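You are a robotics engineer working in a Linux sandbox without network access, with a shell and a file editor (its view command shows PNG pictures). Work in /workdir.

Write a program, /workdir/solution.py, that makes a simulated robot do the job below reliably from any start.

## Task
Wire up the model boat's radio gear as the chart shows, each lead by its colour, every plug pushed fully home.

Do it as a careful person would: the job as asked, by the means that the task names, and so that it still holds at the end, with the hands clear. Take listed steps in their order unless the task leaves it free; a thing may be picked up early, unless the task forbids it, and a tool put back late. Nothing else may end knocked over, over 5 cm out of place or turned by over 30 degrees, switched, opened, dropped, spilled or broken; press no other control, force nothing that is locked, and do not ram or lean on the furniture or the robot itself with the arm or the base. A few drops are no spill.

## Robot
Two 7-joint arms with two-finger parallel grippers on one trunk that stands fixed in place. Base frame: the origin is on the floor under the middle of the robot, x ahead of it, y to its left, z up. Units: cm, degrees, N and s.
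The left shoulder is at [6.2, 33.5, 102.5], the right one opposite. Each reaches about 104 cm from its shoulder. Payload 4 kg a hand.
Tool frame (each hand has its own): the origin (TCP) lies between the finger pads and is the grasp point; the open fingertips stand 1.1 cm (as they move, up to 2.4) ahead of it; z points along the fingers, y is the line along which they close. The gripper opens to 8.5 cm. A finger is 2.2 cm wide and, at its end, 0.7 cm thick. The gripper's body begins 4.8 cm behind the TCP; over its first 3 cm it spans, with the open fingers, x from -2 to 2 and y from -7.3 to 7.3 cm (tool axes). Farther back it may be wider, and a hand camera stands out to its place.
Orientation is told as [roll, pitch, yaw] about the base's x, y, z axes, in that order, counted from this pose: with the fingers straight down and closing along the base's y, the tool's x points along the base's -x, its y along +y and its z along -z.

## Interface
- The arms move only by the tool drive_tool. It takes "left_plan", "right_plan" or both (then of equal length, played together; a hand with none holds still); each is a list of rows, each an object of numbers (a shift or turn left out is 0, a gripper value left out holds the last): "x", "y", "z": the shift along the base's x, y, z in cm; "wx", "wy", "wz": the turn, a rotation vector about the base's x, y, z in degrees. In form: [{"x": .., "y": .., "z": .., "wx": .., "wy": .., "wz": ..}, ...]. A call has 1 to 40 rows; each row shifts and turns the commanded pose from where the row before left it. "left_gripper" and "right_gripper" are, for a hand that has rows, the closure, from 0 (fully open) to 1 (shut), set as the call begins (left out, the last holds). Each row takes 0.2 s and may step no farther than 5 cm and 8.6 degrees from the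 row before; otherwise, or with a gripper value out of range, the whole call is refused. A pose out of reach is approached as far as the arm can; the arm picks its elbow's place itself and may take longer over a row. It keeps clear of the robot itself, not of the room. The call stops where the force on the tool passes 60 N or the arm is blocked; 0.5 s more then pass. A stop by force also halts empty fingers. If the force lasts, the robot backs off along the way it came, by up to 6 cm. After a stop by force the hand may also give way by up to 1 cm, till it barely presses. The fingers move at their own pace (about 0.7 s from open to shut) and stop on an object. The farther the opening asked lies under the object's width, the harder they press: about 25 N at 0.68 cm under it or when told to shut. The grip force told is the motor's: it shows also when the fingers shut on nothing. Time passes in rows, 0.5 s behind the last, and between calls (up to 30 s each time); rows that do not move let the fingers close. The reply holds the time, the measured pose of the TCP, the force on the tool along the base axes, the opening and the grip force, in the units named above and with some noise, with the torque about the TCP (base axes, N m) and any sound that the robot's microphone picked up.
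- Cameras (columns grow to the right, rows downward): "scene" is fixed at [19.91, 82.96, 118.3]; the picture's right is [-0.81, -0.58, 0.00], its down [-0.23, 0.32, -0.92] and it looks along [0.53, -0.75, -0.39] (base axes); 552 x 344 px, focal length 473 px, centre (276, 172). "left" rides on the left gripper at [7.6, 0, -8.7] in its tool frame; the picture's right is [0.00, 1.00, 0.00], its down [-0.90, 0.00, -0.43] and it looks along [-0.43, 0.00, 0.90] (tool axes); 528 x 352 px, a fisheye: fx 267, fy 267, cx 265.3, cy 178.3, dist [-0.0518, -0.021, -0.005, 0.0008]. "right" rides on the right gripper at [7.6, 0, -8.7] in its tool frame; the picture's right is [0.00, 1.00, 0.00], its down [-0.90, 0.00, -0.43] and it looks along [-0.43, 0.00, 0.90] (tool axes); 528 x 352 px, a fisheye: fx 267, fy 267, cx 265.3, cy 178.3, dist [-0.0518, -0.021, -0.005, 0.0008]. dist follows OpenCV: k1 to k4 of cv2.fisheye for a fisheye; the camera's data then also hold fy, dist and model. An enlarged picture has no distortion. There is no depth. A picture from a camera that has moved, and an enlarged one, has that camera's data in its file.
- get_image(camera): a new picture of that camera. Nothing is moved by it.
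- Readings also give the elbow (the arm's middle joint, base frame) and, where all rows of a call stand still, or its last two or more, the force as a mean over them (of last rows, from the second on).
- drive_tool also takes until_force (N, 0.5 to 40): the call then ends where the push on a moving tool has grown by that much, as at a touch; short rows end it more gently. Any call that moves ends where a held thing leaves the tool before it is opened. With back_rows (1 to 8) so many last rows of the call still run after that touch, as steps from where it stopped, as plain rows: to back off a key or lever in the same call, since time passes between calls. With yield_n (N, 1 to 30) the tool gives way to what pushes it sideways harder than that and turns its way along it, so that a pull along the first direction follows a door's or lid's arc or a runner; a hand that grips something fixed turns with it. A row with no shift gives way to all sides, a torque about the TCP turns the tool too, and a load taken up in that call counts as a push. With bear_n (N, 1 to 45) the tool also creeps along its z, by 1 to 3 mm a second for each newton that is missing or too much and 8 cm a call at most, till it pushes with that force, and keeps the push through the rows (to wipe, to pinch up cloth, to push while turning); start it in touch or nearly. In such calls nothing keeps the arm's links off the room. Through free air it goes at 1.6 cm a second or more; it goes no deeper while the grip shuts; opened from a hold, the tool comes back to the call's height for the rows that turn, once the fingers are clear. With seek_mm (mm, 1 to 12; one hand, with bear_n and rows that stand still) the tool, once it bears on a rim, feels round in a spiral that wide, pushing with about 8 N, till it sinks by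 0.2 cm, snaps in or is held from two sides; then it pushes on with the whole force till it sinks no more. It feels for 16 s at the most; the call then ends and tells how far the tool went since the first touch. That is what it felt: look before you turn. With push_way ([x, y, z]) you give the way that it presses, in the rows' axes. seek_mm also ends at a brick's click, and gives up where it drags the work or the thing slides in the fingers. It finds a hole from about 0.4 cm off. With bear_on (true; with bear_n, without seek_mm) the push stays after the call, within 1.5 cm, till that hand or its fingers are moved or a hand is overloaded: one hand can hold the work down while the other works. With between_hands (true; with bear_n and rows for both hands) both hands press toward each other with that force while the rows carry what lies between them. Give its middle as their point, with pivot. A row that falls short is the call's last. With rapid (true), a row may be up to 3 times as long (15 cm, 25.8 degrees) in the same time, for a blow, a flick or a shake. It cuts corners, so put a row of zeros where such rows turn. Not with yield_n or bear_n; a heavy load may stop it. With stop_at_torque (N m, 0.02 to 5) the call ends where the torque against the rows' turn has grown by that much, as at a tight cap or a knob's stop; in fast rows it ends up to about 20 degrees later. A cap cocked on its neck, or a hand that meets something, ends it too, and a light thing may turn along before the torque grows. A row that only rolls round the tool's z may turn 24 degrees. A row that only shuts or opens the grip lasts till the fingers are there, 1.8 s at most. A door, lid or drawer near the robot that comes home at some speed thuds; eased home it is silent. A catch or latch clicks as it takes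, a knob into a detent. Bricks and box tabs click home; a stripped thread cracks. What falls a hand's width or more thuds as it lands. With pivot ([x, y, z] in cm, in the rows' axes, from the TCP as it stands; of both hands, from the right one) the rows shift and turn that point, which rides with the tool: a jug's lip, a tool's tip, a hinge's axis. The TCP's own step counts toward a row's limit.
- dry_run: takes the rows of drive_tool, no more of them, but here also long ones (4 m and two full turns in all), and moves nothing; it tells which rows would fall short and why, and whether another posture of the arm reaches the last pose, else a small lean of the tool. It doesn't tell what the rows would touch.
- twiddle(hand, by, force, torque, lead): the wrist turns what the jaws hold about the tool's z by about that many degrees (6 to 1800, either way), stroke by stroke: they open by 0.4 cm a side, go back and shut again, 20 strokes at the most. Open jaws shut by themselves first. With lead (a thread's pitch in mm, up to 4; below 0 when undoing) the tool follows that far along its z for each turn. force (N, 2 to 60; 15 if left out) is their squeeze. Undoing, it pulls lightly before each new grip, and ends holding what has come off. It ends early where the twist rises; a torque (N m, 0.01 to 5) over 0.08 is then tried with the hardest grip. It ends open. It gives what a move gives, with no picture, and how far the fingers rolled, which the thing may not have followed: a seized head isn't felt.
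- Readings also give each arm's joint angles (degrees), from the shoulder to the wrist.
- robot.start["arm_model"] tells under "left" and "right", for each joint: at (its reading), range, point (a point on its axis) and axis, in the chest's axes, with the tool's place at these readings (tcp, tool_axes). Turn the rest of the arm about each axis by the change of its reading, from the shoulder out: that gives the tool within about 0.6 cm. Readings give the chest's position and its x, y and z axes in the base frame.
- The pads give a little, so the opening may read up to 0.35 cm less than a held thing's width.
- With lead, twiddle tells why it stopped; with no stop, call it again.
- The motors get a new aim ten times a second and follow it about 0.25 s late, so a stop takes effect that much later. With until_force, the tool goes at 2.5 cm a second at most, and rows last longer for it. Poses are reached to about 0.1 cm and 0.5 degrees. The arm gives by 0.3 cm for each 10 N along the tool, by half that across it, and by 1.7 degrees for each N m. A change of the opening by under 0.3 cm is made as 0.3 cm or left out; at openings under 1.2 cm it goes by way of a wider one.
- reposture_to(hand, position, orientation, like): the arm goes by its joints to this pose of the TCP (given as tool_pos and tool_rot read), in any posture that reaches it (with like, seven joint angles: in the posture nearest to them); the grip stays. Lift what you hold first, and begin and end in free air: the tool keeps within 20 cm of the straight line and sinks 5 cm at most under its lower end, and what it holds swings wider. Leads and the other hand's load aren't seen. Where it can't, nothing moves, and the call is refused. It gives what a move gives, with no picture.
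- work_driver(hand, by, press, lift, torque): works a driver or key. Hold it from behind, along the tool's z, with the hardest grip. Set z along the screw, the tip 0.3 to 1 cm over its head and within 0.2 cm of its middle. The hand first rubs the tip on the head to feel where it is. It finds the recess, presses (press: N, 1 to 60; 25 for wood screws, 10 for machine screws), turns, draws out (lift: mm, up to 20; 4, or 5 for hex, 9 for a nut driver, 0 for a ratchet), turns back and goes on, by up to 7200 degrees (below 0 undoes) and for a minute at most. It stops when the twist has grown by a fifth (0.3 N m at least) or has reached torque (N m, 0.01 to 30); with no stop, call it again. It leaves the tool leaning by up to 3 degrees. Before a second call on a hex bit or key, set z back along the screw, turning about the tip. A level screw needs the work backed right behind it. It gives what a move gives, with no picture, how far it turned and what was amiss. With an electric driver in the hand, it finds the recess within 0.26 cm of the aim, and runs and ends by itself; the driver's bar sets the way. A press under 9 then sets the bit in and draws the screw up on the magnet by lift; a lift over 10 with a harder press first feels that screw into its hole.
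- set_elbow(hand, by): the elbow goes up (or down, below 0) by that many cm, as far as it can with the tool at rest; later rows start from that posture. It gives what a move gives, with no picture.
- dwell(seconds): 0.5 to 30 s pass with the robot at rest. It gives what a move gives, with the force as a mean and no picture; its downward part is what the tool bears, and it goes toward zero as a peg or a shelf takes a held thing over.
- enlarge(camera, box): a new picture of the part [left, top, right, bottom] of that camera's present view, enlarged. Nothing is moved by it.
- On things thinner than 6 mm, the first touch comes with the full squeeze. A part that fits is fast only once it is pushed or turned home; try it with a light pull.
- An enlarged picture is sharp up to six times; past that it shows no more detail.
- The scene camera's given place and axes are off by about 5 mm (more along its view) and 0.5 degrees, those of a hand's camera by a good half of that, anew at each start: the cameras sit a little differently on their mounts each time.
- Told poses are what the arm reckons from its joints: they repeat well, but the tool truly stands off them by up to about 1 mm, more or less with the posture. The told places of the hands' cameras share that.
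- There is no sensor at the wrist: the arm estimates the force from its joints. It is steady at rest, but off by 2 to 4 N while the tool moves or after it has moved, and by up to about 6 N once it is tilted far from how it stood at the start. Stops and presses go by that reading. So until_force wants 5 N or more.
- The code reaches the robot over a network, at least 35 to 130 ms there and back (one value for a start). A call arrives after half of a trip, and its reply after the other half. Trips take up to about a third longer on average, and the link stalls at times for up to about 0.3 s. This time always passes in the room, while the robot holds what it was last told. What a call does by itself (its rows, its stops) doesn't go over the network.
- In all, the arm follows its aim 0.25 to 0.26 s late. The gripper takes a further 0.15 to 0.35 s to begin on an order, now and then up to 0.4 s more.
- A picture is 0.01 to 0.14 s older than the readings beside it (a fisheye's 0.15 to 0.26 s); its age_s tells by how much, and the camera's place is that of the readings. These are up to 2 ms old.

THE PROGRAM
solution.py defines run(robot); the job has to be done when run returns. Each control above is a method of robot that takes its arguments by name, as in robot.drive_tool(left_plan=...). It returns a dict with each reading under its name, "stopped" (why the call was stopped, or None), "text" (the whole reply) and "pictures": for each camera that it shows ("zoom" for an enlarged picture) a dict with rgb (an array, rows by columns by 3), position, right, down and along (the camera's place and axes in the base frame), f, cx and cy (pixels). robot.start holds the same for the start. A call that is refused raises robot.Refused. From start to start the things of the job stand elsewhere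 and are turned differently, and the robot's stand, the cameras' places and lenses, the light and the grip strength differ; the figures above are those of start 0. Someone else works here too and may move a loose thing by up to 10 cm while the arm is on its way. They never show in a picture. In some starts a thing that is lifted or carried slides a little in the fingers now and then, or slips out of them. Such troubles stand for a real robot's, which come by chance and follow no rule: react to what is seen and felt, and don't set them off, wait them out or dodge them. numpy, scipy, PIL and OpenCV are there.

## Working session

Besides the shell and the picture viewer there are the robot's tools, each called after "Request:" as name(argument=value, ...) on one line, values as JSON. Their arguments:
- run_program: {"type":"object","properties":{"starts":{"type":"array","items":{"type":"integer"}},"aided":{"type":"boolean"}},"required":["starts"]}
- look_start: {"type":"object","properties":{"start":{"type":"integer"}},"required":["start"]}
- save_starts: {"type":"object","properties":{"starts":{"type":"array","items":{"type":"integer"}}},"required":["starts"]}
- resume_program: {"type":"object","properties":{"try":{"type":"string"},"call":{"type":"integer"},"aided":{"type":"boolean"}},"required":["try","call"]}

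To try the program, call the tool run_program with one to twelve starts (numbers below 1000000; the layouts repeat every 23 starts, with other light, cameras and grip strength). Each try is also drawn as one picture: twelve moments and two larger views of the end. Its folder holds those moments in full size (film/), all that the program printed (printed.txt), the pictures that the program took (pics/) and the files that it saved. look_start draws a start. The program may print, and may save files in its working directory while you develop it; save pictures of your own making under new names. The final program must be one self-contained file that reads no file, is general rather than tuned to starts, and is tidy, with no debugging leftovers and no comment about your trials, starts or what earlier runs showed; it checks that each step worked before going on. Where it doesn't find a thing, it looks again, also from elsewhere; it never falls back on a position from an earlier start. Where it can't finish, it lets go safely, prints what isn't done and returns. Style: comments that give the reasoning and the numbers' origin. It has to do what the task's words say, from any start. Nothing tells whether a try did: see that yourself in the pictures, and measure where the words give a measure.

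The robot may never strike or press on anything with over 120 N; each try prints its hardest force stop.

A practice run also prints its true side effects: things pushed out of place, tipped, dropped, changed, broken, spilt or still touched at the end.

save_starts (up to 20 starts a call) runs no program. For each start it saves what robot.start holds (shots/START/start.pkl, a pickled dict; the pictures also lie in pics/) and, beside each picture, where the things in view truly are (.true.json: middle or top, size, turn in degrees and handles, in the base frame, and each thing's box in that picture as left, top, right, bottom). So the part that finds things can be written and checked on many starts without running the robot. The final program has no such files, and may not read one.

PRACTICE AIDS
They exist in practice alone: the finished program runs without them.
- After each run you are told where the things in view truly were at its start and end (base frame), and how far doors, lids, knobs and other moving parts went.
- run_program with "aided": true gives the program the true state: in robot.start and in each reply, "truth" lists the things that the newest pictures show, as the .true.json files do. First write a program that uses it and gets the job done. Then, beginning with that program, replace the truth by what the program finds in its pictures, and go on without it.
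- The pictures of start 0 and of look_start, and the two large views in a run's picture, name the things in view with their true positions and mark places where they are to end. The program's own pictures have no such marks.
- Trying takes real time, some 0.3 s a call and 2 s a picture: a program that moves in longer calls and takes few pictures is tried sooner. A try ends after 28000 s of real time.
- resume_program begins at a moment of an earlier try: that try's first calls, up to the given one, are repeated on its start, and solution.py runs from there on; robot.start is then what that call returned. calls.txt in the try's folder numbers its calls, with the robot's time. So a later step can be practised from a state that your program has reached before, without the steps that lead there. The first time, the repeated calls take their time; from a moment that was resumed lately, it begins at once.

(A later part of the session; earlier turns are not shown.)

```bash
cd /workdir && cat src/c_plugs.py src/d_arms.py
```

```text
# ---------------------------------------------------------------- finding plugs

class Plug:
    """A plug: the middle of its barrel, the bearing of its tail and how far the tail is raised."""

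    def __init__(self, colour, pose, score=1.0):
        self.colour, self.score = colour, score
        self.pose = np.array(pose, float)
        self.at, self.yaw, self.pitch = self.pose[:3], self.pose[3], self.pose[4]
        self.pin = pin_way(self.pose)


def pin_way(poses):
    pitch = np.radians(poses[..., 4:])
    return -np.cos(pitch) * heading(poses[..., 3]) - np.sin(pitch) * UP


def colour_map(view, colour):
    """A picture that is about 1 higher on a lead of this colour than beside it."""
    if colour not in view.maps:
        rgb = cv2.GaussianBlur(view.rgb.astype(np.float32), (0, 0), 0.7) * view.gain
        if colour == "white":  # white is told by being brighter than what is next to it, in light or shade
            view.maps[colour] = np.log(rgb.min(2) + 10.0) / 0.3
        else:
            hue, saturation, value = cv2.split(cv2.cvtColor(rgb, cv2.COLOR_RGB2HSV))
            middle, tolerance = HUES[colour]
            view.maps[colour] = (ramp(-np.abs(wrap(hue - middle)), -1.5 * tolerance, -tolerance)
                                 * ramp(saturation, 0.25, 0.6) * ramp(value, 10, 25)).astype(np.float32)
    return view.maps[colour]


def table_gain(view, board):
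    """Channel gains that make the bare table grey, which takes out the camera's colour cast."""
    grid = level_grid(board.to_base([20.0, board.to_board(view.at)[1], 0.0]), 9.0, 0.3)
    rgb = view.sample(view.rgb, grid)[view.sees(grid)].astype(np.float32) + 1.0
    lit = rgb[rgb.sum(1) >= np.median(rgb.sum(1))]
    tint = np.median(lit / lit.mean(1, keepdims=True), axis=0)
    return np.clip(1.0 / tint, 0.85, 1.18).astype(np.float32)


# A plug's outline.  Flanks: place along the axis, radius.  Rims: place, radius, and angles round
# the half of the rim that shows, without its middle, which the pin or the cord hides.
FLANKS = [(t, 0.64) for t in (-1.0, -0.5, 0.0, 0.5, 1.0)] + [(-1.7, 0.33), (-2.1, 0.28)]
RIMS = [(BARREL_HALF, 0.63, (30, 55, 125, 150)), (-BARREL_HALF, 0.6, (20, 40, 140, 160))]


def outline(poses, eye, flanks=FLANKS, rims=RIMS):
    """Points on the outline of plugs as seen from `eye`, and the outward direction at each."""
    middle, pin = poses[:, None, :3], pin_way(poses)[:, None]
    side = unit(np.cross(pin, middle - eye))
    along, radius = np.array(flanks).T[..., None]
    points = [middle + along * pin + sign * radius * side for sign in (-1, 1)]
    normals = [np.broadcast_to(sign * side, points[0].shape) for sign in (-1, 1)]
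    for along, radius, angles in rims:
        end = middle + along * pin
        sight = unit(end - eye)
        squash = (sight * pin).sum(-1, keepdims=True)
        outward = np.sign(along) * unit(pin - squash * sight)
        turn = np.radians(angles)[:, None]
        points.append(end + radius * (np.cos(turn) * side + np.abs(squash) * np.sin(turn) * outward))
        normals.append(unit(np.abs(squash) * np.cos(turn) * side + np.sin(turn) * outward))
    return np.concatenate(points, 1), np.concatenate(normals, 1)


def likeness(poses, colour, views, probes=(0.06, 0.14, 0.28)):
    """For each view and pose, how much of the outline has the colour inside and not outside."""
    scores = []
    for view in views:
        points, normals = outline(poses, view.at)
        image = colour_map(view, colour)
        steps = [view.sample(image, points - d * normals) - view.sample(image, points + d * normals) for d in probes]
        scores.append((np.clip(steps, -0.3, 1.0) * view.sees(points)).mean((0, 2)))
    return np.array(scores)


def climb(score, start, spread, rounds=9, count=160):
    """Maximise by drawing trials round the best ones so far (the cross-entropy method)."""
    chance = np.random.default_rng(0)
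    best, shape = np.array(start, float), np.diag(np.square(spread)) + 1e-12 * np.eye(len(start))
    for _ in range(rounds):
        trials = best + chance.normal(size=(count, len(best))) @ np.linalg.cholesky(shape).T
        top = trials[np.argsort(-score(trials))[:count // 8]]
        shape = 0.3 * shape + 0.7 * (top - best).T @ (top - best) / len(top)
        best = top.mean(0)
    return best


def fit_plug(plug, views, spread):
    """The pose near `plug` that suits the views best."""
    def score(poses):
        stray = ((poses - plug.pose) / np.maximum(spread, 1e-3)) ** 2
        return likeness(poses, plug.colour, views).mean(0) - 0.002 * stray.sum(1)

    pose = climb(score, plug.pose, spread)
    return Plug(plug.colour, pose, likeness(pose[None], plug.colour, views).mean())


def fullness(pose, colour, view):
    """Share of the barrel's inside that stands out from its surroundings; lettering has gaps."""
    image, pin = colour_map(view, colour), pin_way(pose)
    side = unit(np.cross(pin, pose[:3] - view.at))
    inside = pose[:3] + np.linspace(-1.2, 1.2, 17)[:, None, None] * pin + np.linspace(-0.4, 0.4, 7)[:, None] * side
    points, normals = outline(pose[None], view.at)
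    inside, around = view.sample(image, inside), np.median(view.sample(image, points + 0.3 * normals))
    return np.mean(inside - around > 0.5 * max(np.percentile(inside, 75) - around, 0.3)) ** 2


def cord_sign(plug, views):
    """How clearly a cord leaves the tail, 3.4 cm from the middle, where a pin would have ended."""
    fan = np.repeat(plug.pose[None, None], 5, 0).repeat(25, 1)
    fan[..., 3] += np.linspace(-30, 30, 25)
    fan[..., 4] += np.linspace(-8, 8, 5)[:, None]
    ridges = [v.sample(colour_map(v, plug.colour), plug.at - 3.4 * pin_way(fan)) for v in views]
    return np.mean([np.minimum(r.max(1) - np.median(r, axis=1), 1.0) for r in ridges])


def disc(radius):
    size = 2 * int(round(radius)) + 1
    return cv2.getStructuringElement(cv2.MORPH_ELLIPSE, (size, size))


def find_plugs(colour, views, board, spot, half):
    """All plugs of this colour within `half` of `spot` that two of the views agree on, the clearest first."""
    step, found = 0.12, []
    grid = level_grid(np.r_[spot[:2], board.table + BARREL_RADIUS], half + 3.0, step)
    for view in views:
        # Barrels are wider than cords and narrower than modules or the chart's fields.
        flat = view.sample(colour_map(view, colour), grid)
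        blobs = cv2.morphologyEx(flat, cv2.MORPH_OPEN, disc(0.4 / step)) - cv2.morphologyEx(flat, cv2.MORPH_OPEN, disc(1.0 / step))
        blobs = cv2.GaussianBlur(np.minimum(blobs, 1.0) * view.sees(grid), (0, 0), 0.6 / step)
        peaks = (blobs == cv2.dilate(blobs, disc(1.2 / step))) & (blobs > 0.25) & board.open_to_plugs(grid)
        for peak in grid[peaks][np.argsort(-blobs[peaks])][:10]:
            seeing = [v for v in views if v.sees(peak, 8)]
            if len(seeing) < 2 or any(np.linalg.norm(view.slide(p.at, peak[2]) - peak) < 1.3 for p in found):
                continue
            # One view gives the line of sight; the others tell how high on it the plug is.
            places = np.array([view.slide(peak, board.table + h) for h in np.arange(BARREL_RADIUS, 9.0, 0.55)])
            poses = np.array([[*at, yaw, pitch] for at in places[board.clearance(places) > 0.2]
                              for yaw in range(0, 360, 15) for pitch in (0, 35, 70)])
            if not len(poses):
                continue
            rough = likeness(poses, colour, seeing, (0.35,)).mean(0)
            if rough.max() < PLUG_SEEN:
                continue
            ends = [fit_plug(Plug(colour, pose), seeing, [0.3, 0.3, 0.4, 10, 12])
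                    for pose in (poses[rough.argmax()], poses[rough.argmax()] * [1, 1, 1, 1, -1] + [0, 0, 0, 180, 0])]
            for end in ends:  # a plug is as sure as its second best view
                scores = likeness(end.pose[None], colour, seeing)[:, 0] * [fullness(end.pose, colour, v) for v in seeing]
                end.score = np.sort(scores)[-2] * (0.6 + 0.4 * cord_sign(end, seeing)) * (end.pitch > -45)
            plug = max(ends, key=lambda p: p.score)
            if (plug.score > PLUG_SEEN and plug.at[2] > board.table and board.open_to_plugs(plug.at)
                    and board.clearance(plug.at) > 0.3 and all(np.linalg.norm(plug.at - p.at) > 1.1 for p in found)):
                found.append(plug)
    return sorted(found, key=lambda p: -p.score)


TRACE_STEP = 0.6


def streak_map(view, colour, spot):
    """Like colour_map, from 0 to 1, but only for what is under 2 cm wide at the distance of `spot`."""
    width = int(2.0 * view.focal[0] / ((spot - view.at) @ view.axes[:, 2])) | 1
    streaks = cv2.morphologyEx(colour_map(view, colour), cv2.MORPH_TOPHAT, np.ones((width, width), np.uint8))
    return ramp(streaks, 0.4, 1.2) if colour == "white" else streaks


def cord_points(colour, views, spot, half, heights):
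    """Places (x, y) round `spot` where all views show this lead at one of these heights."""
    streaks = [cv2.dilate(streak_map(v, colour, spot), disc(2)) for v in views]
    points = [np.full((1, 2), 1e3)]
    for height in heights:
        grid = level_grid(np.r_[spot[:2], height], half, 0.15)
        seen = np.array([v.sees(grid) for v in views])
        shown = np.array([v.sample(s, grid) > 0.5 for v, s in zip(views, streaks)])
        points.append(grid[(shown | ~seen).all(0) & (2 * seen.sum(0) > len(views))][:, :2])
    return np.concatenate(points)


def trace_cord(plug, views, board, length):
    """Points along the cord from a plug's tail on, as far as it shows within this length (a beam search)."""
    step, bends = TRACE_STEP, np.random.default_rng(0).normal(size=(60, 3)) * 0.25
    streaks = [cv2.GaussianBlur(streak_map(v, plug.colour, plug.at), (0, 0), 1.5) for v in views]
    paths, ways = (plug.at - RELIEF_END * plug.pin)[None, None], -plug.pin[None]
    totals, shown = np.zeros(1), np.ones((1, 1))
    for _ in range(int(length / step)):
        next_ways = unit(ways[:, None] + bends)
        ends = paths[:, -1:] + step * next_ways
        seen = np.mean([v.sample(s, ends) * v.sees(ends) for v, s in zip(views, streaks)], axis=0)
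        buried = (ends[..., 2] < board.table - 0.1) | (board.clearance(ends) < -0.2)
        gains = totals[:, None] + seen - 0.8 * ((next_ways - ways[:, None]) ** 2).sum(-1) - buried
        i, j = np.unravel_index(np.argsort(-gains.ravel())[:80], gains.shape)
        paths, shown = np.concatenate([paths[i], ends[i, j, None]], 1), np.c_[shown[i], seen[i, j]]
        ways, totals = next_ways[i, j], gains[i, j]
    lost = np.flatnonzero(np.convolve(shown[0], np.ones(3) / 3, "valid") < 0.4)
    return paths[0, :lost[0] + 1] if len(lost) else paths[0]


def believable(plug, views, board):
    """A plug that does not show clearly has to lie on something and have a cord.

    White lettering on the modules and the chart, and the light along the board's edge, can pass for a white plug.
    """
    lying = 0.35 < plug.at[2] - board.floor(plug.at) < 1.8 and -15 < plug.pitch < 45
    if plug.colour != "white":
        sure, likely = plug.score > PLUG_SURE, plug.score > PLUG_LIKELY and lying
    else:
        behind = board.to_board(plug.at)[0] - BOARD_BACK
        sure, likely = plug.score > 0.8 and lying and behind > 0, plug.score > 0.6 and lying and 2 < behind < 19
    return sure or (likely and len(trace_cord(plug, views, board, 6.0)) > 7)


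def edge_map(view, blur):
    """The direction of edges as (cos, sin) of twice its angle, about 1 long on any clear edge, faint or strong."""
    if blur not in view.maps:
        log = np.log(cv2.GaussianBlur(view.rgb.astype(np.float32), (0, 0), 1.2) + 15.0)
        dx, dy = (cv2.Sobel(log, cv2.CV_32F, *order, scale=0.125) for order in ((1, 0), (0, 1)))
        power = (dx ** 2 + dy ** 2).sum(2)
        doubled = np.dstack([(dx ** 2 - dy ** 2).sum(2), 2 * (dx * dy).sum(2)])
        scale = (power + cv2.dilate(power, disc(3))) / 2 + 0.015 ** 2  # the last is the pictures' grain
        view.maps[blur] = cv2.GaussianBlur(doubled / scale[..., None], (0, 0), blur)
    return view.maps[blur]


def edge_share(poses, colour, view, blur):
    """Like likeness, for one close view.

    The glossy barrel and the pin mirror what is round them, so here any edge that runs the right way
    counts, also those inside the outline (at angles below 0).
    """
    shoulder, tip = PIN_RIMS[colour in POWER_LEADS]
    flanks = [(-2.2, 0.26), (-1.85, 0.31), shoulder]
    rims = [(BARREL_HALF, 0.63, (25, 40, 55, 70, 110, 125, 140, 155)), (-1.33, 0.61, (20, 35, 50, 130, 145, 160)),
            (*shoulder, (30, 50, 130, 150)), (*tip, (60, 80, 100, 120))]
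    inner = [(-1.24, 0.63, (-30, -50, -70, -90, -110, -130, -150)), (-1.33, 0.38, (-50, -90, -130)), (-RELIEF_END, 0.24, (-50, -90, -130))]
    points, normals = outline(poses, view.at, flanks, rims + inner)
    x, y = np.moveaxis(unit(view.project(points + 0.01 * normals) - view.project(points)), -1, 0)
    along = (view.sample(edge_map(view, blur), points) * np.dstack([x * x - y * y, 2 * x * y])).sum(-1)
    return 1.2 * along.mean(1) + 0.2 * likeness(poses, colour, [view], (0.06,))[0]


def find_hold(colour, hold, shots, leeway):
    """How the plug lies between the fingers in these (pose, view) pairs, and how well that shows.

    One camera cannot tell how far along its line of sight the plug is; that is taken from `hold`.
    The plug may have turned by `leeway` degrees since, and have slid by 0.04 cm for each of them.
    """
    def in_tool(x):
        """x: slide along the plug, place across the jaws, depth, tilt (about the pads' middle)."""
        tilt = np.radians(x[:, 3:])
        pin = np.c_[-np.cos(tilt), 0 * tilt, np.sin(tilt)]
        return hold.pivot * [1, 0, 1] + (hold.ahead + x[:, :1]) * pin + np.c_[0 * tilt, x[:, 1:3]]

    def shown(x, blur):
        return np.mean([edge_share(np.c_[at + in_tool(x) @ tool_axes(yaw, lean).T, np.full(len(x), yaw), lean + x[:, 3]], colour, view, blur)
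                        for (at, yaw, lean), view in shots], axis=0)

    def score(x, blur=1.5):
        return shown(x, blur) - 0.004 * (((x - [0, 0, 0, hold.tilt]) / [0.6, 0.2, 0.05, 12]) ** 2).sum(1)

    trials = lattice(0.04 * np.arange(-leeway, leeway + 1, 2), np.arange(-0.24, 0.25, 0.08), 0.0, hold.tilt + np.arange(-leeway, leeway + 1, 3))
    x = climb(score, trials[score(trials, 2.5).argmax()], [0.08, 0.04, 0.03, 3.0])
    at = in_tool(x[None])[0]
    return Hold(at - (at - CAMERA_AT) * x[2] / (at - CAMERA_AT)[2], x[3]), shown(x[None], 1.5)[0]


# ---------------------------------------------------------------- moving

class Arms:
    """The robot's controls, with the latest readings.

    A pose is (TCP, yaw, lean), see tool_axes.  Yaw is not wrapped: it counts from the posture
    in which the last joint is in the middle of its range, so a move never winds it past its end.
    """

    def __init__(self, robot):
        self.robot = robot
        self.reading = dict(robot.start)
        self.mounts = dict.fromkeys(HANDS, np.zeros(6))
        self.gains = dict.fromkeys(HANDS, np.ones(3, np.float32))
        self.heard = set()
        # The cameras' told places stand off the tools' by a fixed 1 to 2 mm; all is reckoned in the cameras' terms.
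        self.offsets = {h: np.zeros(3) for h in HANDS}
        self.offsets = {h: robot.start["pictures"][h]["position"] - self.tcp(h) - self.axes(h) @ CAMERA_AT for h in HANDS}
        self.shoulder, self.yaw = {}, {}
        chest, chest_axes = np.array(self.reading["chest position"]), np.array(self.reading["chest axes"])
        for hand in HANDS:
            self.shoulder[hand] = chest + np.array(robot.start["arm_model"][hand]["point"][1]) @ chest_axes
            self.count_yaw(hand)
        self.first = {h: (View(robot.start["pictures"][h]), self.tcp(h), self.axes(h)) for h in HANDS}

    def count_yaw(self, hand):
        """With the fingers down the last joint's axis is upright: its angle tells which way the hand has turned."""
        self.yaw[hand] = self.outward(hand, self.tcp(hand)) - SIDE[hand] * self.joints(hand)[6]
        self.yaw[hand] = self.pose(hand)[1]

    def call(self, control, **arguments):
        try:
            reply = getattr(self.robot, control)(**arguments)
        except self.robot.Refused as refusal:
            raise Setback(f"{control} was refused: {refusal}")
        self.reading.update(reply)
        self.heard |= {sound for line in reply["text"].splitlines() if line.startswith("heard:") for sound in ("snap", "pop") if sound in line}
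        for hand in HANDS:
            self.yaw[hand] = self.pose(hand)[1]
        trace(control, arguments, reply)  #DBG
        return reply

    def tcp(self, hand):
        return self.reading[hand + "_tool_pos"] + self.offsets[hand]

    def axes(self, hand):
        turn = Rotation.from_euler("xyz", self.reading[hand + "_tool_rot"], degrees=True)
        return turn.as_matrix() @ np.diag([-1.0, 1.0, -1.0])

    def gap(self, hand):
        return self.reading[hand + "_finger_gap"]

    def force(self, hand):
        return np.array(self.reading[hand + "_force"], float)

    def joints(self, hand):
        return self.reading[hand + "_joint angles"]

    def pose(self, hand):
        axes = self.axes(hand)
        yaw = self.yaw[hand] + wrap(bearing(axes[:, 1]) + 90 - self.yaw[hand])
        return self.tcp(hand), yaw, np.degrees(np.arctan2(axes[:, 2] @ heading(yaw), -axes[2, 2]))

    def outward(self, hand, point):
        """The bearing of a point from the shoulder."""
        return bearing(point - self.shoulder[hand])

    def stretch(self, hand, pose):
        """How far the wrist is from the shoulder in this pose."""
        return np.linalg.norm(pose[0] - WRIST_TO_TCP * tool_axes(*pose[1:])[:, 2] - self.shoulder[hand])

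    def within_reach(self, hand, tips, axes):
        """These tool axes, tipped about the fingertips toward the shoulder if the arm is too short."""
        way, length = tips - self.shoulder[hand], WRIST_TO_TCP + FINGERTIP
        far = np.linalg.norm(way)
        widest = np.arccos(np.clip((far ** 2 + length ** 2 - ARM_LENGTH ** 2) / (2 * far * length), -1, 1))
        excess = np.arccos(axes[:, 2] @ way / far) - widest
        return axes if excess <= 0 else Rotation.from_rotvec(excess * unit(np.cross(axes[:, 2], way))).as_matrix() @ axes

    def unfolded(self, hand, tips, yaw, lean, side):
        """This yaw, turned to that side of the arm as far as it takes to keep the elbow off its end."""
        for _ in range(40):
            if np.linalg.norm(tips - (WRIST_TO_TCP + FINGERTIP) * tool_axes(yaw, lean)[:, 2] - self.shoulder[hand]) < ARM_FOLDED:
                yaw += side
        return yaw

    def rows(self, hand, poses, step):
        """Rows through these poses, on which the fingertips go along straight lines."""
        rows = []
        last, at, axes = self.pose(hand), self.tcp(hand), self.axes(hand)
        side = 1 if poses[-1][1] + last[1] > 2 * self.outward(hand, at) else -1
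        for pose in poses:
            ends = [np.r_[p[0] + FINGERTIP * tool_axes(*p[1:])[:, 2], p[1:]] for p in (last, pose)]
            span = ends[1] - ends[0]
            count = int(max(1, np.ceil(np.linalg.norm(span[:3]) / step), np.ceil(np.linalg.norm(span[3:]) / 7.0)))
            for k in range(1, count + 1):
                now = ends[0] + span * k / count
                next_axes = self.within_reach(hand, now[:3], tool_axes(self.unfolded(hand, now[:3], *now[3:], side), now[4]))
                next_at = now[:3] - FINGERTIP * next_axes[:, 2]
                row = np.r_[next_at - at, Rotation.from_matrix(next_axes @ axes.T).as_rotvec(degrees=True)]
                parts = int(np.linalg.norm(row[3:]) / 8.5) + 1  # a row may turn by 8.6 degrees at most
                rows += [row / parts] * parts
                at, axes = next_at, next_axes
            last = pose
        return rows

    def move(self, paths, gap=None, step=3.0, **options):
        """Drive the hands along their paths ({hand: poses}); returns why it stopped, or None.

        Two still rows at the end let the hand come to rest, since a picture is up to 0.26 s old.
        Twenty rows turn by less than half a turn, so the yaw's count is kept from call to call.
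        """
        plans = {hand: self.rows(hand, poses, step) for hand, poses in paths.items()}
        length = max(map(len, plans.values())) + 2
        for first in range(0, length, 20):
            arguments = {hand + "_plan": plan((rows + [()] * length)[first:min(first + 20, length)])
                         for hand, rows in plans.items()}
            if gap is not None:
                arguments.update({hand + "_gripper": closure(gap) for hand in plans})
            stopped = self.call("drive_tool", **arguments, **options)["stopped"]
            if stopped:
                return stopped
        return None

    def is_at(self, hand, pose):
        tips = [at + FINGERTIP * tool_axes(yaw, lean)[:, 2] for at, yaw, lean in (self.pose(hand), pose)]
        return np.linalg.norm(tips[0] - tips[1]) < 1.0

    def go(self, hand, *poses, **options):
        """Move one hand through free air, and see that it arrived."""
        stopped = self.move({hand: poses}, **options)
        if stopped or not self.is_at(hand, poses[-1]):
            raise Setback(f"the {hand} hand did not get there ({stopped or 'out of reach'})")

    def step(self, hand, rows, **options):
        """Plain rows.  They go on from the pose last commanded, which under a load is not the one measured."""
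        return self.call("drive_tool", **{hand + "_plan": plan(rows)}, **options)["stopped"]

    def grip(self, hand, gap):
        self.step(hand, [()], **{hand + "_gripper": closure(gap)})

    def settle_posture(self, hand, anyway=False):
        """With the fingers down in free air: get the elbow up and neither shoulder nor wrist flipped.

        From any other posture the swing to the sockets runs a joint into its end.
        """
        joints = self.joints(hand)
        if anyway or joints[1] < 0 or abs(joints[2]) > 110 or abs(joints[4]) > 100 or joints[5] < 0:
            with suppress(Setback):  # a refusal moves nothing, and the posture may still do
                self.call("reposture_to", hand=hand, position=self.reading[hand + "_tool_pos"],
                          orientation=self.reading[hand + "_tool_rot"],
                          like=[0, 30, 0, 80, 0, 70, float(np.clip(-SIDE[hand] * self.yaw[hand], -150, 150))])
                self.count_yaw(hand)

    def picture(self, hand, box=None):
        reply = self.call("get_image", camera=hand) if box is None else self.call("enlarge", camera=hand, box=box)
        view = View(reply["pictures"][hand if box is None else "zoom"], self.mounts[hand])
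        view.gain = self.gains[hand]
        self.offsets[hand] += 0.3 * (view.told_at - self.tcp(hand) - self.axes(hand) @ CAMERA_AT)  # averages out the rounding
        return view

    def picture_of(self, hand, spot, half):
        """An enlarged picture that shows about `half` to each side of `spot`."""
        view, at, axes = self.first[hand]
        spot = at + axes @ ((spot - self.tcp(hand)) @ self.axes(hand))  # as if the hand were still there
        size = min(view.focal[0] * np.arctan(half / np.linalg.norm(spot - view.at)), 170)
        middle = np.clip(view.project(spot), size + 1, np.array(view.rgb.shape[1::-1]) - size - 1)
        return self.picture(hand, [int(v) for v in (*(middle - size), *(middle + size))])


def plan(rows):
    return [dict(zip(("x", "y", "z", "wx", "wy", "wz"), map(float, row))) for row in rows]


def looking_at(target, distance, yaw, lean):
    """The pose from which a hand's camera has `target` in the middle of what the fingers leave free."""
    return target - tool_axes(yaw, lean) @ (CAMERA_AT + distance * CAMERA_ALONG), yaw, lean


def raised(pose, by):
    return pose[0] + by * UP, pose[1], pose[2]


def drawn_back(pose, by):
    return pose[0] - by * tool_axes(*pose[1:])[:, 2], pose[1], pose[2]
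```

```bash
cd /workdir && cat src/e_plan.py src/dbg.py src/t_run.py src/t_force.py build.sh ev.sh seg.sh
```

```text
# ---------------------------------------------------------------- planning

def hand_points(gap):
    """Points all over the hand, too close for the aerial to pass between, in the tool frame."""
    points = []
    for z in np.arange(FINGERTIP, -8.0, -0.7):
        width = np.interp(z, [-6.7, -2.0, 0.0, 1.4, FINGERTIP], [7.2, gap / 2 + 3.6, gap / 2 + 1.4, gap / 2 + 1.1, gap / 2 + 0.7])
        half = PAD_HALF if z > -1.4 else 2.0
        inner = gap / 2 if z > -4.8 else 0.4
        points += [(x, sign * y, z) for x in np.linspace(-half, half, int(2.5 * half) + 1) for sign in (-1, 1)
                   for y in np.linspace(inner, width, int(1.2 * (width - inner)) + 2)]
    points += [(*(4.0 * heading(a)[:2]), z) for a in np.arange(0.0, 360, 24) for z in np.arange(-8.0, -32, -2)]
    for x, z in (((6, 9.4), (-8.2, -11.6)), ((3.5, 7.3), (-14, -17)), ((-6, -3), (-8.3, -12))):  # camera and housings
        points += [(a, b, c) for a in np.linspace(*x, 3) for b in (-2.2, -1.1, 0, 1.1, 2.2) for c in np.linspace(*z, 3)]
    return np.array(points)


OPEN_HAND, SHUT_HAND = hand_points(APPROACH_GAP), hand_points(2 * BARREL_RADIUS)


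class Hold:
    """A plug in the tool frame: the middle of its barrel, and its tilt.

    At tilt 0 the plug lies square to the fingers; above 0 they lean toward the pin.
    """

    def __init__(self, at, tilt):
        self.at, self.tilt = np.array(at, float), tilt
        self.pin = np.array([-np.cos(np.radians(tilt)), 0.0, np.sin(np.radians(tilt))])
        self.ahead = self.at[0] / self.pin[0]  # of the pads' middle, about which the plug can swivel
        self.pivot = self.at - self.ahead * self.pin

    @staticmethod
    def of(plug, pose):
        """The hold that closing the jaws in this pose gives: they centre and align the plug."""
        return Hold((plug.at - pose[0]) @ tool_axes(*pose[1:]) * [1, 0, 1], plug.pitch - pose[2])

    def swivelled(self, tilt):
        return Hold(self.pivot + self.ahead * Hold(self.at, tilt).pin, tilt)

    def lowered(self, by, pose):
        """The hold that looks the same to the camera, but has the plug lower by this much in this pose."""
        sight = self.at + BARREL_HALF * self.pin - CAMERA_AT
        return Hold(self.at - by * sight / (tool_axes(*pose[1:]) @ sight)[2], self.tilt)

    def pose(self, at, yaw, pitch):
        """The hand's pose that has the plug's middle at `at`."""
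        return at - tool_axes(yaw, pitch - self.tilt) @ self.at, yaw, pitch - self.tilt

    def tip(self, colour, pose):
        """Where the pin's tip is with the hand in this pose."""
        return pose[0] + tool_axes(*pose[1:]) @ (self.at + (BARREL_HALF + PIN_LENGTH[colour in POWER_LEADS]) * self.pin)

    def on_tip(self, colour, tip, yaw, lean):
        """The hand's pose that has the pin's tip at `tip`."""
        return tip - self.tip(colour, (0.0, yaw, lean)), yaw, lean

    def is_firm(self):
        """Enough barrel is in the pads, and enough stands out for them to stay clear of the module."""
        free = BARREL_HALF - (np.array([-PAD_HALF, 0, FINGERTIP]) - self.at) @ self.pin
        return 0.05 < free < 1.4 and self.pivot[2] < FINGERTIP + 0.05


class Planner:
    """Chooses grasps, places to swivel a plug or lay it down, and the way to hold it over a socket."""

    def __init__(self, arms, board, filled):
        self.arms, self.board, self.filled = arms, board, filled
        self.loose = []  # the plugs last seen lying about

    def boxes(self, but=None):
        """All plugs except `but`, as boxes like the fixtures."""
        boxes = [(-0.65, 0.65, y - 0.65, y + 0.65, top + BARREL_HALF + RELIEF_END) for y, top in map(SOCKETS.get, self.filled)]
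        return boxes + [(x - 0.55, x + 0.55, y - 0.55, y + 0.55, z + BARREL_RADIUS) for plug in self.loose
                        if but is None or np.linalg.norm(plug.at - but.at) > 1.0
                        for t in (-0.8, 0, 0.8) for x, y, z in [self.board.to_board(plug.at + t * plug.pin)]]

    def room(self, pose, but=None, points=OPEN_HAND):
        """The least distance of the hand from anything but the table, on its last 5 cm to this pose."""
        axes = tool_axes(*pose[1:])
        points = np.concatenate([pose[0] + 0.2 * UP + points @ axes.T - by * axes[:, 2] for by in (0.0, 2.3, 5.0)])
        low = points[:, 2] < self.board.table + 12  # higher up there is only the chart
        return min(self.board.clearance(points[low], self.boxes(but)).min(initial=9.0), self.board.off_chart(points).min())

    def hold(self, plug, tilt, aside=0.0, deepest=DEEPEST):
        """The deepest hold at this tilt that what the plug lies on allows."""
        lean = np.radians(plug.pitch - tilt)
        height = plug.at[2] + 0.4 * np.sin(np.radians(plug.pitch)) - self.board.floor(plug.at) - 0.04
        beyond = np.clip((height - PAD_HALF * abs(np.sin(lean))) / max(np.cos(lean), 0.3), 0.0, deepest)
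        behind = 0.3 + 0.26 * beyond  # at the best tilt that leaves 0.55 cm of the barrel free below the pads
        return Hold(np.array([0.0, aside, FINGERTIP - beyond]) + behind * Hold(np.zeros(3), tilt).pin, tilt)

    def grasp(self, hand, plug, hold):
        """The hand's pose for this hold, with the yaw inside the last joint's range."""
        outward = self.arms.outward(hand, plug.at)
        return hold.pose(plug.at, outward + np.clip(wrap(plug.yaw - outward), -YAW_RANGE, YAW_RANGE), plug.pitch)

    def reaches(self, hand, pose):
        return abs(pose[2]) < 55 and ARM_FOLDED < self.arms.stretch(hand, pose) < ARM_LENGTH - 0.2

    def best_hold(self, hand, plug, costs=TILT_COST, asides=(0.0, -0.45, 0.45, -0.85, 0.85, -1.25, 1.25), deepest=DEEPEST):
        """The cheapest hold that the hand can take, and its cost; no hold if there is none.

        Next to an obstacle the plug is taken off the middle of the jaws.  More than 0.45 cm off, a
        finger has to come down beside it first and then shove it over.
        """
        best = np.inf, None
        for cost, tilt, aside in sorted((cost + 9 * aside ** 2, tilt, aside) for tilt, cost in costs.items() for aside in asides):
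            if cost >= best[0]:
                break
            hold = self.hold(plug, tilt, aside, deepest)
            pose = self.grasp(hand, plug, hold)
            if self.reaches(hand, pose):
                room = self.room(pose, plug)
                if abs(aside) > 0.5 and room > 0.15:
                    room = min(room, self.room(raised(self.grasp(hand, plug, self.hold(plug, tilt, np.sign(aside) * 0.45)), 1.2), plug))
                cost += 16 * max(0.0, 0.55 - room)
                if room > 0.15 and cost < best[0]:
                    best = cost, hold
        return best

    def wall(self, hand, colour, hold, near):
        """Where on a module's back face to swivel a plug: the place for its pin's tip, the hand's yaw and its lean.

        The steeper the plug stands, the better the wall's push turns it; but the more the hand leans,
        the nearer it comes to the plugs that are already in.
        """
        places = []
        for middle, half, top, _ in MODULES:
            for y in np.arange(middle - half + 0.9, middle + half - 0.8, 0.7):
                tip = self.board.to_base([MODULE_X[1], y, top - 1.0])
                if self.board.clearance(tip + 1.6 * self.board.axes[:, 0]) > 1.0:
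                    places += [(abs(y - near) + 0.1 * abs(yaw - 0.6 * self.arms.outward(hand, tip)) + 0.35 * abs(lean + hold.tilt - 46),
                                tip, self.board.yaw + yaw, lean) for yaw in (-18, 0, 18) for lean in (40, 46, 52, 58)]
        best = np.inf, None
        for cost, tip, yaw, lean in sorted(places, key=lambda place: place[0]):
            if cost >= best[0]:
                break
            poses = [hold.on_tip(colour, tip + 1.2 * heading(yaw), yaw, lean), hold.swivelled(BEST_TILT + 6).on_tip(colour, tip, yaw, lean)]
            if ARM_FOLDED + 1 < self.arms.stretch(hand, raised(poses[1], 3.0)) and self.arms.stretch(hand, poses[0]) < ARM_LENGTH - 1:
                room = min(self.room(raised(pose, -0.2), points=SHUT_HAND) for pose in poses)
                cost += 14 * max(0.0, 0.7 - room)
                if room > 0.15 and cost < best[0]:
                    best = cost, (tip, yaw, lean)
        if best[1] is None:
            raise Setback("there is no room to turn the plug in the fingers")
        return best[1]

    def stays_clear(self, plug, socket, margin=0.0):
        """Will this plug stay off the board's edge when its mate goes into that socket?"""
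        x, y, _ = self.board.to_board(plug.at)
        return x > CLEAR_BEHIND + margin and np.hypot(x, y - SOCKETS[socket][0]) > CLEAR_REACH + margin

    def open_place(self, plug, anchor, cords, fits):
        """The plug as it should be laid down: on bare table, easy to take, and where its cord leaves it in peace.

        `anchor` is the tail of its plugged-in mate, if any; `fits` tells whether a place will do otherwise.
        """
        y = self.board.to_board(plug.at if anchor is None else anchor)[1]
        # `cords` leaves out this lead, so the first stretch of the mate's cord counts with the plugs.
        others = [p.at - behind * p.pin for p in self.loose if np.linalg.norm(p.at - plug.at) > 1.0
                  for behind in ((0, 4, 8) if p.colour == plug.colour else (0,))]
        options = []
        for at in self.board.to_base(lattice(np.arange(14.5, 21, 1.0), np.clip(y + np.arange(-18.0, 19, 1.5), -44, 46), BARREL_RADIUS)):
            natural = plug.yaw if anchor is None else bearing(anchor - at)
            for turn in (-30, 0, 30):
                laid = Plug(plug.colour, [*at, natural + turn, 0.0])
                moved = np.linalg.norm(at - plug.at)
                pull = 0.0 if anchor is None else abs(np.linalg.norm((anchor - at)[:2]) - SLACK_REACH)
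                crowd = max([0.0] + [4.5 - np.linalg.norm(other - at) for other in others])
                taking = min([40] + [TILT_COST[tilt] for tilt in (14, 0, -8, -15) for hand in HANDS
                                     if self.reaches(hand, self.grasp(hand, laid, self.hold(laid, tilt + 3)))])
                options.append((0.4 * moved + 4 * max(0.0, 3 - moved) + 1.5 * pull + 4 * crowd + taking + 0.06 * abs(turn)
                                + 30 * clutter(laid, cords, True), laid))
        for _, laid in sorted(options, key=lambda option: option[0]):
            if fits(laid) and any(self.best_hold(hand, laid, asides=(0.0,))[0] < 12 for hand in HANDS):
                return laid
        raise Setback(f"there is no free place for the {plug.colour} plug")

    def socket_yaw(self, hand, socket, hold):
        """From which side to hold the plug over a socket: clear of its neighbours, the elbow not folded up."""
        top = self.board.socket(socket)

        def cost(yaw):
            seated = hold.pose(top + BARREL_HALF * UP, yaw, 90.0)
            folded = max(0.0, ARM_FOLDED + 2.5 - self.arms.stretch(hand, raised(seated, 7.0)))
            x, y, _ = self.board.to_board(seated[0] + OPEN_HAND @ tool_axes(*seated[1:]).T).T
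            beside = min([9.0] + [np.hypot(x, y - SOCKETS[s][0]).min() - BARREL_RADIUS for s in self.filled if s != socket])
            return 10 * folded + 60 * max(0.0, 0.7 - beside) + 0.2 * abs(yaw - 0.6 * self.arms.outward(hand, top))

        return min(self.board.yaw + np.arange(-28.0, 29.0, 4.0), key=cost)


def clutter(plug, cords, with_middle=False):
    """Share of the patches where the fingertips come down (and where the plug is to lie) that a cord crosses."""
    offsets = lattice([-0.6, 0.35, 1.3], [-1.9, -1.3, 1.3, 1.9])
    if with_middle:
        offsets = np.r_[offsets, lattice(np.linspace(-2.4, 2.0, 6), [0.0])]
    spots = plug.at + offsets[:, :1] * heading(plug.yaw) + offsets[:, 1:] * heading(plug.yaw + 90)
    return np.mean(cords.query(spots[:, :2])[0] < 0.33)

# ======================================================================= development only
import pickle as _pickle, time as _time
_LOG = open("log.txt", "w")
_N = [0]
_T0 = _time.time()
np.set_printoptions(precision=2, suppress=True, linewidth=220)
def note(*a):
    print(f"[{_N[0]}]", *a, file=_LOG, flush=True)
def keep(name, obj):
    _pickle.dump(obj, open(f"k{_N[0]:03d}_{name}.pkl", "wb"))
def trace(control, arguments, reply):
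    _N[0] += 1
    if reply.get("truth") is not None: _TRUTH[0] = reply["truth"]
    if control in ("get_image", "enlarge"):
        return
    if control == "dwell": print(f"  <{_N[0]}> dwell", file=_LOG)
    for h in HANDS:
        if h + "_plan" in arguments or arguments.get("hand") == h:
            extra = [l for l in reply["text"].splitlines() if l.startswith(("heard", "the "))]
            print(f"  <{_N[0]}> {reply['clock']} {control[:5]} {h[0]} n={len(arguments.get(h + '_plan', []))}", reply[h + "_tool_pos"], reply[h + "_tool_rot"], "F", reply[h + "_force"], "g", reply[h + "_finger_gap"], reply[h + "_finger_force"],
                  "J", [int(j) for j in reply[h + "_joint angles"]], "el", int(reply[h + "_elbow"][2]), (reply["stopped"] or "")[:90], extra or "", file=_LOG, flush=True)
_TRUTH = [[]]
def truth_of(colour):
    t = _TRUTH[0]
    t = t.get("things", t) if isinstance(t, dict) else t
    return [(x["centre"], x.get("yaw"), x.get("tilt")) for x in t if x["name"] == colour + " plug"]
def truth_hold(colour, pose):
    axes = tool_axes(*pose[1:]); out = ""
    for c, yaw, tilt in truth_of(colour):
        if np.linalg.norm(c - pose[0]) < 4 and tilt is not None:
            t = 90 - tilt; pitch = min((t, -t, 180 - t), key=lambda p: abs(p - pose[2] - 3))
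            h = Hold((np.array(c) - pose[0]) @ axes, pitch - pose[2])
            out += f"TRUE {h.at + (0.1 if colour not in POWER_LEADS else 0) * 0 * h.pin} {h.tilt:.1f}"
    return out


def run(robot):
    job = Job(robot)
    job.attempt(job.wire)
    if job.planner is not None:
        job.attempt(job.park, HANDS)
    for colour in CHART:
        for socket in job.missing(colour):
            print(f"not done: the {colour} lead is not plugged into {socket}")
    print(len(job.filled), round(_time.time() - _T0))  #DBG

PATIENCE = 1000.0
_work = Job.work_on
_forced = set()
def work_on(self, colour, may_wait):
    full = [s for s in CHART[colour] if s in self.filled]
    if full and colour not in _forced:
        _forced.add(colour)
        for p in self.search(colour): list(self.ways_to_take(p))
        note("FORCED", colour, truth_of(colour))
        return self.lay_out(full[0])
    return _work(self, colour, may_wait)
Job.work_on = work_on


def run(robot):
    job = Job(robot)
    job.attempt(job.wire)
    if job.planner is not None:
        job.attempt(job.park, HANDS)
    for colour in CHART:
        for socket in job.missing(colour):
            print(f"not done: the {colour} lead is not plugged into {socket}")
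    print(len(job.filled), round(_time.time() - _T0))  #DBG
#!/bin/bash
# build.sh tailfile : development build
cd /workdir; cat src/[a-z]_*.py 2>/dev/null >/dev/null
cat $(ls src/[a-s]_*.py) src/dbg.py $1 > solution.py; python3 -m py_compile solution.py
#!/bin/bash
# ev.sh run : events
grep -v '^  <' runs/$1/log.txt | grep -E "CONNECT|SHIFT|LAYOUT|WAIT|REPLUG|SETBACK|FETCH|NEARER|UNSEEN|POP|flipped|trouble|pinch|shoulder|INSPECT" | sed 's/\[(\[.*//; s/   */ /g; s/\[ /[/g' | cut -c1-${2:-125}
#!/bin/bash
# seg.sh run from to [width]: log between call numbers, compact
awk -v a=$2 -v b=$3 '{match($0,/[0-9]+/); n=substr($0,RSTART,RLENGTH)+0; if(n>=a&&n<=b)print}' runs/$1/log.txt | grep -v "^\[[0-9]*\]    \(red\|orange\|blue\|yellow\|green\|white\) " | sed -E 's/ J \[.*\] el [0-9]*//; s/> [0-9.]+ drive /> /; s/stopped in row [0-9]+ \([a-z]+ hand\): (the force on the tool changed.*)?/STOP /; s/ +/ /g; s/\[ /[/g; s/, /,/g' | cut -c1-${4:-130}
```

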